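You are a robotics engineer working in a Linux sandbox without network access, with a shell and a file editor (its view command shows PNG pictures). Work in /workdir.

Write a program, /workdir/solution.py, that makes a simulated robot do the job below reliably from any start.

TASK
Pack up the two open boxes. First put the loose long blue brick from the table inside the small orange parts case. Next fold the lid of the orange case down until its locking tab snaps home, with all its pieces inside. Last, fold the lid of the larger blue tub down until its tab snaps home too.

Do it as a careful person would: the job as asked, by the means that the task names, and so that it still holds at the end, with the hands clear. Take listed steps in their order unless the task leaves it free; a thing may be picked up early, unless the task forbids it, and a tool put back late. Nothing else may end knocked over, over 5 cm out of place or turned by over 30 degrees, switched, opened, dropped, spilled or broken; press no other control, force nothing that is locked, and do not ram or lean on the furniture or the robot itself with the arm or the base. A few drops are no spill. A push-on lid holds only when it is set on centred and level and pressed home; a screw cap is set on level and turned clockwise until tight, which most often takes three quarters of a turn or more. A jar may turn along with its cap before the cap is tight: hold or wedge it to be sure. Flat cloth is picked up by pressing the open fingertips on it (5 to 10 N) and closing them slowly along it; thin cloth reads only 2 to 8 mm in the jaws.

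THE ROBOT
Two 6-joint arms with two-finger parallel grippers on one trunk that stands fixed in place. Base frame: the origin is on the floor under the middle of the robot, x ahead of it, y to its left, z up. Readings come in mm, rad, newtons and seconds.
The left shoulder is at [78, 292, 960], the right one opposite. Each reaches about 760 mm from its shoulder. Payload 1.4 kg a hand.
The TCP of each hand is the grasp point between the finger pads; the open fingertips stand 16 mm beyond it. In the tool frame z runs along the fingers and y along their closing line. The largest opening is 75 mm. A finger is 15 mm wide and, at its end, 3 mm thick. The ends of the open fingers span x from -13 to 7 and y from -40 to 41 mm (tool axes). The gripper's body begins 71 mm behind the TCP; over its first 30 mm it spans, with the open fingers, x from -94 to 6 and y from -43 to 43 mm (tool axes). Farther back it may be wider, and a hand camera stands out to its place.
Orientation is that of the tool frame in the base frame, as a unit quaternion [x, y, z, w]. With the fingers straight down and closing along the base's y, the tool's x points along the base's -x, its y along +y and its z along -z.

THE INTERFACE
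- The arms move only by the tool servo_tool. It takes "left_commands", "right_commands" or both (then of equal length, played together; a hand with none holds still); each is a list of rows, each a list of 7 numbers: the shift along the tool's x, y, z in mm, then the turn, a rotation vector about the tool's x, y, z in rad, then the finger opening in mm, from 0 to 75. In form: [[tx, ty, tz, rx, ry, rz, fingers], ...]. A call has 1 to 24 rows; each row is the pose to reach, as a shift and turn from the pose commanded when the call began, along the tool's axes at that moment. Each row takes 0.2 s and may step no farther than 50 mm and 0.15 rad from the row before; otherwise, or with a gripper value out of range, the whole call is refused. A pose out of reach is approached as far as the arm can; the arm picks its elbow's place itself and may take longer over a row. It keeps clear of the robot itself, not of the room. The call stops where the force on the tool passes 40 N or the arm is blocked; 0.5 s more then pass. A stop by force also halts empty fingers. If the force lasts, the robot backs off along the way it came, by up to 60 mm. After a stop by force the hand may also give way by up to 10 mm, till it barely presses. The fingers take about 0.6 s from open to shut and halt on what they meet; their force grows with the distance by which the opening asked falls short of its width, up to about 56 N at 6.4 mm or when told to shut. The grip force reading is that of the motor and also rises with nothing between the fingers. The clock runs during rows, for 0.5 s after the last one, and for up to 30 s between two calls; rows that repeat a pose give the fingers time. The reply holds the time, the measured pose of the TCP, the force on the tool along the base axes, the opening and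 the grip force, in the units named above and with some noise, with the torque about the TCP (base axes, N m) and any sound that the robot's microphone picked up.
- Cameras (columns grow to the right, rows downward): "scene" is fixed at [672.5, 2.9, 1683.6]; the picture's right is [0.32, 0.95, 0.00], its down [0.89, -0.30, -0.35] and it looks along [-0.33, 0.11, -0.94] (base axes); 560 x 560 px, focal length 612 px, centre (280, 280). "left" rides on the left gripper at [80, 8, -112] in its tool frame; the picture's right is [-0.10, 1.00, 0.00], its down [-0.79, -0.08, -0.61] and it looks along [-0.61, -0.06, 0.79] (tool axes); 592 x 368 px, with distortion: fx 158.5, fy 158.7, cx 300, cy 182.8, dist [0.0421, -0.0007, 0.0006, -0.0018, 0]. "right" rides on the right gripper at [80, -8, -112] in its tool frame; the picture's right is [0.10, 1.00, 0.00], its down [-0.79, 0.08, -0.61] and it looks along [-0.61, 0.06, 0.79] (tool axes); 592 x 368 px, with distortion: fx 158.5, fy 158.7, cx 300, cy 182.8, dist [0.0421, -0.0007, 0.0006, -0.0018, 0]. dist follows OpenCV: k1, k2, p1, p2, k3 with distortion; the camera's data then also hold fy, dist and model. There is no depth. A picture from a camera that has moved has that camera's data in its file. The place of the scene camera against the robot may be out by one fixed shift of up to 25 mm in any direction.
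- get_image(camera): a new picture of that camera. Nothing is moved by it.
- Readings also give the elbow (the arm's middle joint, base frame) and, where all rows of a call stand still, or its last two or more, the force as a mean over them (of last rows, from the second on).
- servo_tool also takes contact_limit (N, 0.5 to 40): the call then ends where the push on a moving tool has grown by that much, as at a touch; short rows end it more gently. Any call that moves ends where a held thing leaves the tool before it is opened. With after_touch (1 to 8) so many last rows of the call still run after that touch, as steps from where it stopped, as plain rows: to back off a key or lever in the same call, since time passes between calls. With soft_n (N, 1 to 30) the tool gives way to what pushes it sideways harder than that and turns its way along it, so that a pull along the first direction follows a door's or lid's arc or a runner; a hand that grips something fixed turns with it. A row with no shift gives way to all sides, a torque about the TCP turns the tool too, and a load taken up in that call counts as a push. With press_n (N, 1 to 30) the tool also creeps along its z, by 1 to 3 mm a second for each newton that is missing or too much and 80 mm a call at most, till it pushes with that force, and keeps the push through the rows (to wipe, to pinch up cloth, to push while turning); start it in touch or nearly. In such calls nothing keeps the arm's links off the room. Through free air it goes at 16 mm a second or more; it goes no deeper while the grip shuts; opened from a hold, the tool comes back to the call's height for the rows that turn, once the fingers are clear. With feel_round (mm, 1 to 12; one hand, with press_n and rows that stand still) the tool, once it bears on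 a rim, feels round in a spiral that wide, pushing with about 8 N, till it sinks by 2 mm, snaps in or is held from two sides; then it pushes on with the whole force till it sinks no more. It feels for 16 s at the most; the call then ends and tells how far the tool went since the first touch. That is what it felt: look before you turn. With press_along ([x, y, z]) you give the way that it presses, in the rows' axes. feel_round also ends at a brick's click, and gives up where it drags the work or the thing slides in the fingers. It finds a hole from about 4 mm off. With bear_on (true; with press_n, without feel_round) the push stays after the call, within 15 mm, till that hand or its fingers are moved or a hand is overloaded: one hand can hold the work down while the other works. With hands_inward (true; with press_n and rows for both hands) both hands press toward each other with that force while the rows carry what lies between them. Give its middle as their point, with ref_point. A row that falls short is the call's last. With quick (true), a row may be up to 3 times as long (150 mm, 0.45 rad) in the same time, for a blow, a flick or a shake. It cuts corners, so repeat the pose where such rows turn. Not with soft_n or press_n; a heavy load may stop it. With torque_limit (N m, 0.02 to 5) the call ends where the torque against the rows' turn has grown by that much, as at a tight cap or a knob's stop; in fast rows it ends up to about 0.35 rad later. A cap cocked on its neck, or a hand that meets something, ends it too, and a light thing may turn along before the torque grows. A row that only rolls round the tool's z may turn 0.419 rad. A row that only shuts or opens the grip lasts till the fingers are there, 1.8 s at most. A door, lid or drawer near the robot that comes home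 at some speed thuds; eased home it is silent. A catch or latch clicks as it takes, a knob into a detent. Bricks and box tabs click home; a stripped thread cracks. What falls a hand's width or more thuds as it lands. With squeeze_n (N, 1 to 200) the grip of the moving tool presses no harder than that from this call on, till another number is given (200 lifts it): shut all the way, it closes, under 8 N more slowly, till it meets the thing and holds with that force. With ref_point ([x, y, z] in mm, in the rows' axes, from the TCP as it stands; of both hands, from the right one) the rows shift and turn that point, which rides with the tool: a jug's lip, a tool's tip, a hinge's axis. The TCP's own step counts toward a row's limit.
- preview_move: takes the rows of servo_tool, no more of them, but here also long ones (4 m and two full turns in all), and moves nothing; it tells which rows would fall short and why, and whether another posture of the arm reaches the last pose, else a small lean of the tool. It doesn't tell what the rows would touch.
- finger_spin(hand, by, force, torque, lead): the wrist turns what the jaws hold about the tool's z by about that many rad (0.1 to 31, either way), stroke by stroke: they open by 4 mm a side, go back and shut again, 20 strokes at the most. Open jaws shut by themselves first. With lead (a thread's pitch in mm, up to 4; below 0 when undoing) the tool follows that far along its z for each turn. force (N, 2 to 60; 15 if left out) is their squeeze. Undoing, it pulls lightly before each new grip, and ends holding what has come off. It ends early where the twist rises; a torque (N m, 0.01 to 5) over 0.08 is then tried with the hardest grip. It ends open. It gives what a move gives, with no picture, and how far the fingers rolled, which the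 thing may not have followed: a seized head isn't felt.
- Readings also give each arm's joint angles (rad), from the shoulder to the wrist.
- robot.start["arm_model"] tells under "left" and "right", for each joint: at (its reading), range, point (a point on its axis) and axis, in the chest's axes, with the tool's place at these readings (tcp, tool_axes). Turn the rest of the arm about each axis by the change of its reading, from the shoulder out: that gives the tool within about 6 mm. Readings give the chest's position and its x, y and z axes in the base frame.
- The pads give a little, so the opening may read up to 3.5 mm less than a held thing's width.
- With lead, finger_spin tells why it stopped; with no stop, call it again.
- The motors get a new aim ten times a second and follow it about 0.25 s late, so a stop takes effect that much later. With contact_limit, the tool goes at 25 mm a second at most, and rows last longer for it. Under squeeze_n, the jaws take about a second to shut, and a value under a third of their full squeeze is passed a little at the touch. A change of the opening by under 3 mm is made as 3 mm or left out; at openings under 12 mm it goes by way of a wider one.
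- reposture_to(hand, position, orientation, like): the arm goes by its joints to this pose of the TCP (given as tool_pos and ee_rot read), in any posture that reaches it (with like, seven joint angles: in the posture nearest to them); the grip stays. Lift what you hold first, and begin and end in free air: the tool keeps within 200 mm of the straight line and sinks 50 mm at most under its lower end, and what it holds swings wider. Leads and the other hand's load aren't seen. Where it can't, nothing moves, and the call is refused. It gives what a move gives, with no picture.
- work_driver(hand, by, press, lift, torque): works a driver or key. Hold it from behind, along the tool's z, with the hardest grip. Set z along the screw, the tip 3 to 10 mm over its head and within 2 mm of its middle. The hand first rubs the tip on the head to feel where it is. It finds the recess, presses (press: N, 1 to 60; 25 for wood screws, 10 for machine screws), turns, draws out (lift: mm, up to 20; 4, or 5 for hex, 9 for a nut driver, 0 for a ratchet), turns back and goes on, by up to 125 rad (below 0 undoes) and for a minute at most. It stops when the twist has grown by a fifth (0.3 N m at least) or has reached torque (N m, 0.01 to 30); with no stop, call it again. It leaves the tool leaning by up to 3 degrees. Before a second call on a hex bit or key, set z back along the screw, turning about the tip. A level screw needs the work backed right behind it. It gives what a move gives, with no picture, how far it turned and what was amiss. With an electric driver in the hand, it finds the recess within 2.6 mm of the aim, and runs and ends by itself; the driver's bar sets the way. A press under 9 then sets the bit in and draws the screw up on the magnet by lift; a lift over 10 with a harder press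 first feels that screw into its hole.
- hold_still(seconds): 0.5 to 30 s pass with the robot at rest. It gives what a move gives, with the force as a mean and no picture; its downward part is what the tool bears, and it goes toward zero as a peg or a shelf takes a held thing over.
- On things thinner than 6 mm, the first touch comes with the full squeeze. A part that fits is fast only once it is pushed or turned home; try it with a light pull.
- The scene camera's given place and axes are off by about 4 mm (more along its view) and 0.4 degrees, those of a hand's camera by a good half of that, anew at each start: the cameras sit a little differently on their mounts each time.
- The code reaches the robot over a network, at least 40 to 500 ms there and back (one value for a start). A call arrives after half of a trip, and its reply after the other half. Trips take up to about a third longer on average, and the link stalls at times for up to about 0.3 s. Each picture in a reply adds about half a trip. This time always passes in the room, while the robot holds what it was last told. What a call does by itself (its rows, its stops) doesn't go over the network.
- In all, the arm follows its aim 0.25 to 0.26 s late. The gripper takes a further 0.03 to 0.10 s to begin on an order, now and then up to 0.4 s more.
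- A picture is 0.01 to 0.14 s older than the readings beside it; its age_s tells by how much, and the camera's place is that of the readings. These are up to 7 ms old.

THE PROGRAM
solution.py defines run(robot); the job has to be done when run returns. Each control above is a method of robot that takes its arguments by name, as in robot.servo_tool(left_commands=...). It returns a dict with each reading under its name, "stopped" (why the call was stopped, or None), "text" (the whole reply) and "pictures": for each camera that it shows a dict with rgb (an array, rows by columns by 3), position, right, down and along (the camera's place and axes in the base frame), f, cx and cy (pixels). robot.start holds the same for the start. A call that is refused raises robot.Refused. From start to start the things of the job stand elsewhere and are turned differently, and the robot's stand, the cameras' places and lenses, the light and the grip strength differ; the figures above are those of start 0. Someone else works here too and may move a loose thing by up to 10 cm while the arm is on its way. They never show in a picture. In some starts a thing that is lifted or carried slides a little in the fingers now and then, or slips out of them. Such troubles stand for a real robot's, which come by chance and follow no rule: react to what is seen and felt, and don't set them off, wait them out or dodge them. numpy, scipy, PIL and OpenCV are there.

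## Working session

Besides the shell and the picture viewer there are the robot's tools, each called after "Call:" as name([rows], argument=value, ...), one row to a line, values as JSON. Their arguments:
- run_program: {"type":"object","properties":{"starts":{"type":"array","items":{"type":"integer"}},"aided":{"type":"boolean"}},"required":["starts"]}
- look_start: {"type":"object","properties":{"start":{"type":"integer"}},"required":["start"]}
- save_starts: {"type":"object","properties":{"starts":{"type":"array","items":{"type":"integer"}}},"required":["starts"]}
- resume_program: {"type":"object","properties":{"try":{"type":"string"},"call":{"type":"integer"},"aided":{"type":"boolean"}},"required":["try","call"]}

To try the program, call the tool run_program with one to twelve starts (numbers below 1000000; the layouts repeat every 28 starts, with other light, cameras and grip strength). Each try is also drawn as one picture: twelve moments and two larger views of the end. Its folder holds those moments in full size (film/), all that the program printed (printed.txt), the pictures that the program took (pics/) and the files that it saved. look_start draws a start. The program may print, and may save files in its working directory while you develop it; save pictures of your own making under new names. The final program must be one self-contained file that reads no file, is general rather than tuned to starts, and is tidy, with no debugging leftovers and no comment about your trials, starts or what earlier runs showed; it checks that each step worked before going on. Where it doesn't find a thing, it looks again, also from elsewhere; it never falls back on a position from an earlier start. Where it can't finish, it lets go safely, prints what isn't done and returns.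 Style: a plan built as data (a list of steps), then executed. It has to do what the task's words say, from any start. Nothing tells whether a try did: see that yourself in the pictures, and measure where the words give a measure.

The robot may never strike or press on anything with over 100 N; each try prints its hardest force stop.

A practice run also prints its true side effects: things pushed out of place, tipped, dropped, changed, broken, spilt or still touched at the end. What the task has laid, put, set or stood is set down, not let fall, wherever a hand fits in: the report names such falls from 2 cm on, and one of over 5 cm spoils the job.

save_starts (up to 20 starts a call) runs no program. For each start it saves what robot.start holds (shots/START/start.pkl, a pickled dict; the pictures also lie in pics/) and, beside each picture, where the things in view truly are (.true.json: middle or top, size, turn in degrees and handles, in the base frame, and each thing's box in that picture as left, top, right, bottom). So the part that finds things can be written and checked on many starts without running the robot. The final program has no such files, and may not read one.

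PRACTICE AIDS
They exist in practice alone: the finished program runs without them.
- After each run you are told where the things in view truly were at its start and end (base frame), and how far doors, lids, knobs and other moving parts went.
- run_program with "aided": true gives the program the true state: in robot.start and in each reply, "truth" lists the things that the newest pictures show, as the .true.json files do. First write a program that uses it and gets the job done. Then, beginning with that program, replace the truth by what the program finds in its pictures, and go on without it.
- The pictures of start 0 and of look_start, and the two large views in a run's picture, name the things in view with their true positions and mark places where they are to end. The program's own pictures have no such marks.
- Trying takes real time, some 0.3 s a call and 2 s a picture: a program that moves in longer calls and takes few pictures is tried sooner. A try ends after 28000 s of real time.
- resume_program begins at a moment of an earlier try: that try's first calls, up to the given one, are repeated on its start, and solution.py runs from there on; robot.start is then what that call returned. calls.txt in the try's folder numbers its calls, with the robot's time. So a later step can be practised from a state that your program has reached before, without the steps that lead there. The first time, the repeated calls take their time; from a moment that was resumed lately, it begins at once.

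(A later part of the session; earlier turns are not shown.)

Call:
run_program(starts=[28000,5601,11202,84003,140004,2805,56006,280007,8408,19609,420010,33611])

```text
start 28000: the program ran to its end; ended at 201 s after 108 calls; force stops 0; side effects: none; picture: runs/013_start28000/film.png
truly, at the start (base frame, mm): two-by-four brick middle [377.0, 69.0, 766.0], turned 141.0 degrees; parts case middle [577.0, -125.0, 782.0], turned 48.0 degrees; lid of the parts case middle [516.0, -71.0, 857.0], turned to 115.0 degrees (shut 0.0, open 115.0); lid of the spares tub middle [631.0, 218.0, 907.0], turned to 115.0 degrees (shut 0.0, open 115.0); empty parts bag middle [456.0, -46.0, 762.0], its own corners [[375.0, -51.0, 761.0], [440.0, -126.0, 760.0], [536.0, -40.0, 763.0], [474.0, 32.0, 761.0]], 100% lying open; one-by-four brick middle [527.0, -155.0, 770.0], turned 132.0 degrees; one-by-four brick middle [534.0, -144.0, 770.0], turned 140.0 degrees; two-by-two brick middle [543.0, -122.0, 770.0], turned 63.0 degrees; spares tub middle [553.0, 295.0, 798.0], turned -135.0 degrees; two-by-four plate middle [563.0, -163.0, 766.0], turned 53.0 degrees; two-by-two brick middle [571.0, -189.0, 770.0], turned 128.0 degrees; one-by-two brick middle [592.0, -167.0, 770.0], turned 73.0 degrees
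truly, at the end (base frame, mm): two-by-four brick middle [611.0, -87.0, 770.0], turned 52.0 degrees; parts case middle [592.0, -117.0, 782.0], turned 51.0 degrees; lid of the parts case middle [596.0, -120.0, 802.0], turned to -0.0 degrees (shut 0.0, open 115.0); lid of the spares tub middle [547.0, 299.0, 834.0], turned to -0.0 degrees (shut 0.0, open 115.0); spares tub middle [550.0, 296.0, 798.0], turned -132.0 degrees; one-by-four brick middle [543.0, -151.0, 770.0], turned 136.0 degrees; one-by-four brick middle [548.0, -139.0, 770.0], turned 144.0 degrees; two-by-two brick middle [588.0, -181.0, 770.0], turned 131.0 degrees
truly, parts that move: lid of the parts case turns from 0 (shut) to 115 (open) degrees: 115 at the start, -0 to 115 on the way, -0 at the end; lid of the spares tub turns from 0 (shut) to 115 (open) degrees: 115 at the start, -0 to 115 on the way, -0 at the end
The blue brick is in the orange case, and both boxes are snapped shut.

start 5601: the program ran to its end; ended at 211 s after 89 calls; force stops 0; side effects: none; picture: runs/013_start5601/film.png
truly, at the start (base frame, mm): two-by-four brick middle [327.0, 146.0, 766.0], turned 1.0 degrees; parts case middle [594.0, -161.0, 782.0], turned -127.0 degrees; lid of the parts case middle [659.0, -210.0, 857.0], turned to 115.0 degrees (shut 0.0, open 115.0); lid of the spares tub middle [666.0, 183.0, 907.0], turned to 115.0 degrees (shut 0.0, open 115.0); empty parts bag middle [491.0, -81.0, 762.0], its own corners [[410.0, -86.0, 761.0], [475.0, -161.0, 760.0], [572.0, -75.0, 763.0], [509.0, -3.0, 761.0]], 100% lying open; one-by-two brick middle [577.0, -120.0, 770.0], turned -102.0 degrees; two-by-two brick middle [596.0, -97.0, 770.0], turned -47.0 degrees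; spares tub middle [588.0, 260.0, 798.0], turned -135.0 degrees; two-by-four plate middle [606.0, -122.0, 766.0], turned -122.0 degrees; two-by-two brick middle [629.0, -162.0, 770.0], turned -112.0 degrees; one-by-four brick middle [636.0, -139.0, 770.0], turned -35.0 degrees; one-by-four brick middle [642.0, -127.0, 770.0], turned -43.0 degrees
truly, at the end (base frame, mm): two-by-four brick middle [579.0, -190.0, 770.0], turned 53.0 degrees; parts case middle [598.0, -162.0, 782.0], turned -126.0 degrees; lid of the parts case middle [594.0, -159.0, 802.0], turned to -0.0 degrees (shut 0.0, open 115.0); lid of the spares tub middle [596.0, 259.0, 834.0], turned to -0.0 degrees (shut 0.0, open 115.0); spares tub middle [599.0, 257.0, 798.0], turned -132.0 degrees
truly, parts that move: lid of the parts case turns from 0 (shut) to 115 (open) degrees: 115 at the start, -0 to 115 on the way, -0 at the end; lid of the spares tub turns from 0 (shut) to 115 (open) degrees: 115 at the start, -0 to 115 on the way, -0 at the end; desk lamp switch slides from 0 (shut) to 2 (open) mm: -0 at the start, -0 to -0 on the way, -0 at the end
The blue brick is in the orange case, and both boxes are snapped shut.

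start 11202: the program ran to its end; ended at 187 s after 93 calls; force stops 0; side effects: none; picture: runs/013_start11202/film.png
truly, at the start (base frame, mm): two-by-four brick middle [543.0, 89.0, 766.0], turned -145.0 degrees; parts case middle [563.0, -124.0, 782.0], turned -125.0 degrees; lid of the parts case middle [630.0, -171.0, 857.0], turned to 115.0 degrees (shut 0.0, open 115.0); lid of the spares tub middle [631.0, 218.0, 907.0], turned to 115.0 degrees (shut 0.0, open 115.0); empty parts bag middle [456.0, -46.0, 762.0], its own corners [[375.0, -51.0, 761.0], [440.0, -126.0, 760.0], [536.0, -40.0, 763.0], [474.0, 32.0, 761.0]], 100% lying open; one-by-two brick middle [545.0, -84.0, 770.0], turned -100.0 degrees; spares tub middle [553.0, 295.0, 798.0], turned -135.0 degrees; two-by-two brick middle [563.0, -60.0, 770.0], turned -45.0 degrees; two-by-four plate middle [574.0, -85.0, 766.0], turned -120.0 degrees; two-by-two brick middle [597.0, -124.0, 770.0], turned -110.0 degrees; one-by-four brick middle [604.0, -101.0, 770.0], turned -33.0 degrees; one-by-four brick middle [610.0, -89.0, 770.0], turned -41.0 degrees; dark grey one-by-two plate middle [638.0, -16.0, 766.0], turned -125.0 degrees; one-by-two tile middle [669.0, 129.0, 766.0], turned -119.0 degrees
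truly, at the end (base frame, mm): two-by-four brick middle [548.0, -153.0, 770.0], turned -124.0 degrees; parts case middle [572.0, -123.0, 782.0], turned -125.0 degrees; lid of the parts case middle [568.0, -120.0, 802.0], turned to -0.0 degrees (shut 0.0, open 115.0); lid of the spares tub middle [560.0, 307.0, 834.0], turned to -0.0 degrees (shut 0.0, open 115.0); spares tub middle [563.0, 304.0, 798.0], turned -134.0 degrees
truly, parts that move: lid of the parts case turns from 0 (shut) to 115 (open) degrees: 115 at the start, -0 to 115 on the way, -0 at the end; lid of the spares tub turns from 0 (shut) to 115 (open) degrees: 115 at the start, -0 to 115 on the way, -0 at the end; desk lamp switch slides from 0 (shut) to 2 (open) mm: -0 at the start, -0 to -0 on the way, -0 at the end
The blue brick is in the orange case, and both boxes are snapped shut.

start 84003: the program ran to its end; ended at 179 s after 83 calls; force stops 0; side effects: none; picture: runs/013_start84003/film.png
truly, at the start (base frame, mm): two-by-four brick middle [367.0, 45.0, 766.0], turned -145.0 degrees; parts case middle [574.0, -150.0, 782.0], turned -135.0 degrees; lid of the parts case middle [632.0, -208.0, 857.0], turned to 115.0 degrees (shut 0.0, open 115.0); lid of the spares tub middle [631.0, 218.0, 907.0], turned to 115.0 degrees (shut 0.0, open 115.0); empty parts bag middle [456.0, -46.0, 762.0], its own corners [[375.0, -50.0, 761.0], [440.0, -126.0, 760.0], [536.0, -40.0, 763.0], [474.0, 33.0, 761.0]], 100% lying open; one-by-two brick middle [563.0, -107.0, 770.0], turned -110.0 degrees; two-by-two brick middle [585.0, -87.0, 770.0], turned -55.0 degrees; two-by-four plate middle [591.0, -113.0, 766.0], turned -130.0 degrees; spares tub middle [553.0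, 296.0, 798.0], turned -135.0 degrees; two-by-two brick middle [608.0, -155.0, 770.0], turned -120.0 degrees; one-by-four brick middle [619.0, -134.0, 770.0], turned -43.0 degrees; one-by-four brick middle [627.0, -123.0, 770.0], turned -51.0 degrees
truly, at the end (base frame, mm): two-by-four brick middle [549.0, -175.0, 770.0], turned -136.0 degrees; parts case middle [575.0, -151.0, 782.0], turned -136.0 degrees; lid of the parts case middle [571.0, -147.0, 802.0], turned to -0.0 degrees (shut 0.0, open 115.0); lid of the spares tub middle [542.0, 296.0, 834.0], turned to -0.0 degrees (shut 0.0, open 115.0); spares tub middle [545.0, 293.0, 798.0], turned -136.0 degrees
truly, parts that move: lid of the parts case turns from 0 (shut) to 115 (open) degrees: 115 at the start, -0 to 115 on the way, -0 at the end; lid of the spares tub turns from 0 (shut) to 115 (open) degrees: 115 at the start, -0 to 115 on the way, -0 at the end
The blue brick is in the orange case, and both boxes are snapped shut.

start 140004: the program ran to its end; ended at 180 s after 87 calls; force stops 0; side effects: none; picture: runs/013_start140004/film.png
truly, at the start (base frame, mm): two-by-four brick middle [445.0, 49.0, 766.0], turned -143.0 degrees; parts case middle [588.0, -172.0, 782.0], turned -124.0 degrees; lid of the parts case middle [655.0, -217.0, 857.0], turned to 115.0 degrees (shut 0.0, open 115.0); lid of the spares tub middle [666.0, 183.0, 907.0], turned to 115.0 degrees (shut 0.0, open 115.0); empty parts bag middle [491.0, -81.0, 762.0], its own corners [[410.0, -86.0, 761.0], [475.0, -161.0, 760.0], [572.0, -75.0, 763.0], [509.0, -3.0, 761.0]], 100% lying open; one-by-two brick middle [569.0, -132.0, 770.0], turned -99.0 degrees; two-by-two brick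 middle [586.0, -108.0, 770.0], turned -44.0 degrees; two-by-four plate middle [598.0, -132.0, 766.0], turned -119.0 degrees; spares tub middle [588.0, 260.0, 798.0], turned -135.0 degrees; two-by-two brick middle [622.0, -171.0, 770.0], turned -109.0 degrees
truly, at the end (base frame, mm): two-by-four brick middle [564.0, -207.0, 770.0], turned -124.0 degrees; parts case middle [590.0, -172.0, 782.0], turned -124.0 degrees; lid of the parts case middle [586.0, -169.0, 802.0], turned to -0.0 degrees (shut 0.0, open 115.0); lid of the spares tub middle [588.0, 262.0, 834.0], turned to -0.0 degrees (shut 0.0, open 115.0); spares tub middle [591.0, 259.0, 798.0], turned -134.0 degrees
truly, parts that move: lid of the parts case turns from 0 (shut) to 115 (open) degrees: 115 at the start, -0 to 115 on the way, -0 at the end; lid of the spares tub turns from 0 (shut) to 115 (open) degrees: 115 at the start, -0 to 115 on the way, -0 at the end
The blue brick is in the orange case, and both boxes are snapped shut.

start 2805: the program ran to its end; ended at 208 s after 101 calls; force stops 0; side effects: none; picture: runs/013_start2805/film.png
truly, at the start (base frame, mm): two-by-four brick middle [423.0, 204.0, 766.0], turned 155.0 degrees; parts case middle [559.0, -195.0, 782.0], turned -147.0 degrees; lid of the parts case middle [604.0, -263.0, 857.0], turned to 115.0 degrees (shut 0.0, open 115.0); lid of the spares tub middle [666.0, 183.0, 907.0], turned to 115.0 degrees (shut 0.0, open 115.0); empty parts bag middle [491.0, -81.0, 762.0], its own corners [[410.0, -86.0, 761.0], [475.0, -161.0, 760.0], [572.0, -75.0, 763.0], [509.0, -3.0, 761.0]], 100% lying open; spares tub middle [588.0, 260.0, 798.0], turned -135.0 degrees; one-by-two brick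 middle [557.0, -151.0, 770.0], turned -122.0 degrees; two-by-two brick middle [582.0, -135.0, 770.0], turned -67.0 degrees; two-by-four plate middle [583.0, -162.0, 766.0], turned -142.0 degrees; two-by-two brick middle [591.0, -207.0, 770.0], turned -132.0 degrees; one-by-four brick middle [606.0, -188.0, 770.0], turned -55.0 degrees; one-by-four brick middle [616.0, -179.0, 770.0], turned -63.0 degrees
truly, at the end (base frame, mm): two-by-four brick middle [534.0, -209.0, 770.0], turned 123.0 degrees; parts case middle [564.0, -192.0, 782.0], turned -146.0 degrees; lid of the parts case middle [561.0, -188.0, 802.0], turned to -0.0 degrees (shut 0.0, open 115.0); lid of the spares tub middle [586.0, 264.0, 834.0], turned to -0.0 degrees (shut 0.0, open 115.0); spares tub middle [589.0, 262.0, 798.0], turned -133.0 degrees; two-by-two brick middle [596.0, -204.0, 770.0], turned -131.0 degrees
truly, parts that move: lid of the parts case turns from 0 (shut) to 115 (open) degrees: 115 at the start, -0 to 115 on the way, -0 at the end; lid of the spares tub turns from 0 (shut) to 115 (open) degrees: 115 at the start, -0 to 115 on the way, -0 at the end; desk lamp switch slides from 0 (shut) to 2 (open) mm: -0 at the start, -0 to -0 on the way, -0 at the end
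The blue brick is in the orange case, and both boxes are snapped shut.

start 56006: the program ran to its end; ended at 172 s after 87 calls; force stops 0; side effects: none; picture: runs/013_start56006/film.png
truly, at the start (base frame, mm): two-by-four brick middle [316.0, 12.0, 766.0], turned 103.0 degrees; parts case middle [570.0, -189.0, 782.0], turned 60.0 degrees; lid of the parts case middle [500.0, -149.0, 857.0], turned to 115.0 degrees (shut 0.0, open 115.0); lid of the spares tub middle [666.0, 183.0, 907.0], turned to 115.0 degrees (shut 0.0, open 115.0); empty parts bag middle [491.0, -81.0, 762.0], its own corners [[410.0, -86.0, 761.0], [475.0, -161.0, 760.0], [572.0, -75.0, 763.0], [509.0, -3.0, 761.0]], 100% lying open; spares tub middle [588.0, 260.0, 798.0], turned -135.0 degrees; two-by-two brick middle [536.0, -193.0, 770.0], turned 75.0 degrees; one-by-four brick middle [532.0, -217.0, 770.0], turned 152.0 degrees; one-by-four brick middle [527.0, -229.0, 770.0], turned 144.0 degrees; two-by-four plate middle [564.0, -229.0, 766.0], turned 65.0 degrees; two-by-two brick middle [576.0, -253.0, 770.0], turned 140.0 degrees; one-by-two brick middle [592.0, -227.0, 770.0], turned 85.0 degrees
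truly, at the end (base frame, mm): two-by-four brick middle [604.0, -148.0, 770.0], turned 59.0 degrees; parts case middle [581.0, -185.0, 782.0], turned 60.0 degrees; lid of the parts case middle [585.0, -188.0, 802.0], turned to -0.0 degrees (shut 0.0, open 115.0); lid of the spares tub middle [585.0, 262.0, 834.0], turned to -0.0 degrees (shut 0.0, open 115.0); one-by-four brick middle [537.0, -225.0, 770.0], turned 144.0 degrees; spares tub middle [588.0, 259.0, 798.0], turned -134.0 degrees; one-by-four brick middle [542.0, -212.0, 770.0], turned 152.0 degrees; two-by-two brick middle [587.0, -249.0, 770.0], turned 140.0 degrees; two-by-two brick middle [546.0, -188.0, 770.0], turned 75.0 degrees; two-by-four plate middle [574.0, -225.0, 766.0], turned 65.0 degrees; one-by-two brick middle [603.0, -223.0, 770.0], turned 85.0 degrees
truly, parts that move: lid of the parts case turns from 0 (shut) to 115 (open) degrees: 115 at the start, -0 to 115 on the way, -0 at the end; lid of the spares tub turns from 0 (shut) to 115 (open) degrees: 115 at the start, -0 to 115 on the way, -0 at the end; desk lamp switch slides from 0 (shut) to 2 (open) mm: -0 at the start, -0 to -0 on the way, -0 at the end
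The blue brick is in the orange case, and both boxes are snapped shut.

start 280007: the program ran to its end; ended at 178 s after 94 calls; force stops 0; side effects: none; picture: runs/013_start280007/film.png
truly, at the start (base frame, mm): two-by-four brick middle [307.0, 99.0, 766.0], turned 53.0 degrees; parts case middle [574.0, -150.0, 782.0], turned -135.0 degrees; lid of the parts case middle [632.0, -208.0, 857.0], turned to 115.0 degrees (shut 0.0, open 115.0); lid of the spares tub middle [631.0, 218.0, 907.0], turned to 115.0 degrees (shut 0.0, open 115.0); empty parts bag middle [456.0, -46.0, 762.0], its own corners [[375.0, -51.0, 761.0], [440.0, -126.0, 760.0], [536.0, -40.0, 763.0], [474.0, 32.0, 761.0]], 100% lying open; spares tub middle [553.0, 295.0, 798.0], turned -135.0 degrees; one-by-two brick middle [563.0, -107.0, 770.0], turned -110.0 degrees; two-by-two brick middle [585.0, -87.0, 770.0], turned -55.0 degrees; two-by-four plate middle [591.0, -113.0, 766.0], turned -130.0 degrees; two-by-two brick middle [608.0, -156.0, 770.0], turned -120.0 degrees; one-by-four brick middle [619.0, -134.0, 770.0], turned -43.0 degrees; one-by-four brick middle [626.0, -123.0, 770.0], turned -51.0 degrees
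truly, at the end (base frame, mm): two-by-four brick middle [567.0, -176.0, 770.0], turned 46.0 degrees; parts case middle [586.0, -151.0, 782.0], turned -133.0 degrees; lid of the parts case middle [583.0, -148.0, 802.0], turned to -0.0 degrees (shut 0.0, open 115.0); lid of the spares tub middle [557.0, 302.0, 834.0], turned to -0.0 degrees (shut 0.0, open 115.0); spares tub middle [560.0, 299.0, 798.0], turned -133.0 degrees
truly, parts that move: lid of the parts case turns from 0 (shut) to 115 (open) degrees: 115 at the start, -0 to 115 on the way, -0 at the end; lid of the spares tub turns from 0 (shut) to 115 (open) degrees: 115 at the start, -0 to 115 on the way, -0 at the end
The blue brick is in the orange case, and both boxes are snapped shut.

start 8408: the program ran to its end; ended at 172 s after 88 calls; force stops 1, the hardest at 40 N; side effects: none; picture: runs/013_start8408/film.png
truly, at the start (base frame, mm): two-by-four brick middle [477.0, 26.0, 766.0], turned 81.0 degrees; parts case middle [610.0, -185.0, 782.0], turned -135.0 degrees; lid of the parts case middle [667.0, -243.0, 857.0], turned to 115.0 degrees (shut 0.0, open 115.0); lid of the spares tub middle [666.0, 183.0, 907.0], turned to 115.0 degrees (shut 0.0, open 115.0); empty parts bag middle [491.0, -81.0, 762.0], its own corners [[410.0, -86.0, 761.0], [475.0, -161.0, 760.0], [572.0, -75.0, 763.0], [509.0, -3.0, 761.0]], 100% lying open; spares tub middle [588.0, 260.0, 798.0], turned -135.0 degrees; one-by-two brick middle [598.0, -143.0, 770.0], turned -110.0 degrees; two-by-two brick middle [620.0, -122.0, 770.0], turned -55.0 degrees
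truly, at the end (base frame, mm): two-by-four brick middle [587.0, -203.0, 770.0], turned 46.0 degrees; parts case middle [609.0, -179.0, 782.0], turned -134.0 degrees; lid of the parts case middle [606.0, -176.0, 802.0], turned to -0.0 degrees (shut 0.0, open 115.0); lid of the spares tub middle [582.0, 263.0, 834.0], turned to -0.0 degrees (shut 0.0, open 115.0); spares tub middle [586.0, 260.0, 798.0], turned -132.0 degrees
truly, parts that move: lid of the parts case turns from 0 (shut) to 115 (open) degrees: 115 at the start, -0 to 115 on the way, -0 at the end; lid of the spares tub turns from 0 (shut) to 115 (open) degrees: 115 at the start, -0 to 115 on the way, -0 at the end
The blue brick is in the orange case, and both boxes are snapped shut.

start 19609: the program ran to its end; ended at 215 s after 88 calls; force stops 0; side effects: none; picture: runs/013_start19609/film.png
truly, at the start (base frame, mm): two-by-four brick middle [443.0, 137.0, 766.0], turned -152.0 degrees; parts case middle [610.0, -185.0, 782.0], turned -135.0 degrees; lid of the parts case middle [667.0, -243.0, 857.0], turned to 115.0 degrees (shut 0.0, open 115.0); lid of the spares tub middle [666.0, 183.0, 907.0], turned to 115.0 degrees (shut 0.0, open 115.0); empty parts bag middle [491.0, -81.0, 762.0], its own corners [[410.0, -86.0, 761.0], [475.0, -161.0, 760.0], [572.0, -75.0, 763.0], [509.0, -3.0, 761.0]], 100% lying open; one-by-two brick middle [598.0, -143.0, 770.0], turned -110.0 degrees; two-by-two brick middle [620.0, -122.0, 770.0], turned -55.0 degrees; two-by-four plate middle [627.0, -148.0, 766.0], turned -130.0 degrees; two-by-two brick middle [644.0, -191.0, 770.0], turned -120.0 degrees; one-by-four brick middle [654.0, -169.0, 770.0], turned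 -43.0 degrees; one-by-four brick middle [662.0, -158.0, 770.0], turned -51.0 degrees; spares tub middle [588.0, 260.0, 798.0], turned -135.0 degrees
truly, at the end (base frame, mm): two-by-four brick middle [597.0, -216.0, 770.0], turned -134.0 degrees; parts case middle [622.0, -190.0, 782.0], turned -134.0 degrees; lid of the parts case middle [618.0, -187.0, 802.0], turned to -0.0 degrees (shut 0.0, open 115.0); lid of the spares tub middle [588.0, 261.0, 834.0], turned to -0.0 degrees (shut 0.0, open 115.0); spares tub middle [591.0, 258.0, 798.0], turned -134.0 degrees
truly, parts that move: lid of the parts case turns from 0 (shut) to 115 (open) degrees: 115 at the start, -0 to 115 on the way, -0 at the end; lid of the spares tub turns from 0 (shut) to 115 (open) degrees: 115 at the start, -0 to 115 on the way, -0 at the end
The blue brick is in the orange case, and both boxes are snapped shut.

start 420010: the program ran to its end; ended at 174 s after 92 calls; force stops 1, the hardest at 40 N; side effects: none; picture: runs/013_start420010/film.png
truly, at the start (base frame, mm): two-by-four brick middle [492.0, -32.0, 766.0], turned -125.0 degrees; parts case middle [610.0, -256.0, 782.0], turned -135.0 degrees; lid of the parts case middle [667.0, -314.0, 857.0], turned to 115.0 degrees (shut 0.0, open 115.0); lid of the spares tub middle [666.0, 112.0, 907.0], turned to 115.0 degrees (shut 0.0, open 115.0); empty parts bag middle [491.0, -152.0, 762.0], its own corners [[410.0, -157.0, 761.0], [475.0, -232.0, 760.0], [572.0, -146.0, 763.0], [509.0, -73.0, 761.0]], 100% lying open; one-by-two brick middle [598.0, -213.0, 770.0], turned -110.0 degrees; two-by-two brick middle [620.0, -193.0, 770.0], turned -55.0 degrees; spares tub middle [588.0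, 189.0, 798.0], turned -135.0 degrees; two-by-four plate middle [627.0, -219.0, 766.0], turned -130.0 degrees; two-by-two brick middle [644.0, -262.0, 770.0], turned -120.0 degrees; one-by-four brick middle [654.0, -240.0, 770.0], turned -43.0 degrees
truly, at the end (base frame, mm): two-by-four brick middle [589.0, -282.0, 770.0], turned -134.0 degrees; parts case middle [615.0, -257.0, 782.0], turned -132.0 degrees; lid of the parts case middle [611.0, -253.0, 802.0], turned to -0.0 degrees (shut 0.0, open 115.0); lid of the spares tub middle [593.0, 192.0, 834.0], turned to -0.0 degrees (shut 0.0, open 115.0); empty parts bag middle [491.0, -152.0, 762.0], its own corners [[410.0, -157.0, 761.0], [475.0, -232.0, 760.0], [572.0, -146.0, 763.0], [509.0, -73.0, 761.0]], 100% lying open; one-by-two brick middle [602.0, -214.0, 770.0], turned -108.0 degrees; spares tub middle [596.0, 189.0, 798.0], turned -132.0 degrees
truly, parts that move: lid of the parts case turns from 0 (shut) to 115 (open) degrees: 115 at the start, -0 to 115 on the way, -0 at the end; lid of the spares tub turns from 0 (shut) to 115 (open) degrees: 115 at the start, -0 to 115 on the way, -0 at the end
The blue brick is in the orange case, and both boxes are snapped shut.

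start 33611: the program ran to its end; ended at 169 s after 84 calls; force stops 1, the hardest at 40 N; side effects: none; picture: runs/013_start33611/film.png
truly, at the start (base frame, mm): two-by-four brick middle [317.0, 144.0, 766.0], turned -35.0 degrees; parts case middle [574.0, -121.0, 782.0], turned -136.0 degrees; lid of the parts case middle [631.0, -179.0, 857.0], turned to 115.0 degrees (shut 0.0, open 115.0); lid of the spares tub middle [631.0, 218.0, 907.0], turned to 115.0 degrees (shut 0.0, open 115.0); empty parts bag middle [456.0, -46.0, 762.0], its own corners [[375.0, -50.0, 761.0], [440.0, -126.0, 760.0], [536.0, -40.0, 763.0], [474.0, 33.0, 761.0]], 100% lying open; spares tub middle [553.0, 296.0, 798.0], turned -135.0 degrees; one-by-two brick middle [563.0, -78.0, 770.0], turned -111.0 degrees; two-by-two brick middle [585.0, -58.0, 770.0], turned -56.0 degrees; two-by-four plate middle [591.0, -84.0, 766.0], turned -131.0 degrees; two-by-two brick middle [607.0, -127.0, 770.0], turned -121.0 degrees; one-by-four brick middle [618.0, -105.0, 770.0], turned -44.0 degrees; one-by-two tile middle [669.0, 129.0, 766.0], turned -119.0 degrees; dark grey one-by-two plate middle [638.0, -15.0, 766.0], turned -125.0 degrees; one-by-four tile middle [670.0, 90.0, 766.0], turned -103.0 degrees; one-by-four brick middle [626.0, -95.0, 770.0], turned -52.0 degrees
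truly, at the end (base frame, mm): two-by-four brick middle [550.0, -147.0, 770.0], turned 44.0 degrees; parts case middle [578.0, -121.0, 782.0], turned -136.0 degrees; lid of the parts case middle [575.0, -117.0, 802.0], turned to -0.0 degrees (shut 0.0, open 115.0); lid of the spares tub middle [552.0, 294.0, 834.0], turned to -0.0 degrees (shut 0.0, open 115.0); spares tub middle [556.0, 291.0, 798.0], turned -135.0 degrees
truly, parts that move: lid of the parts case turns from 0 (shut) to 115 (open) degrees: 115 at the start, -0 to 115 on the way, -0 at the end; lid of the spares tub turns from 0 (shut) to 115 (open) degrees: 115 at the start, -0 to 115 on the way, -0 at the end; desk lamp switch slides from 0 (shut) to 2 (open) mm: -0 at the start, -0 to -0 on the way, -0 at the end
The blue brick is in the orange case, and both boxes are snapped shut.
```

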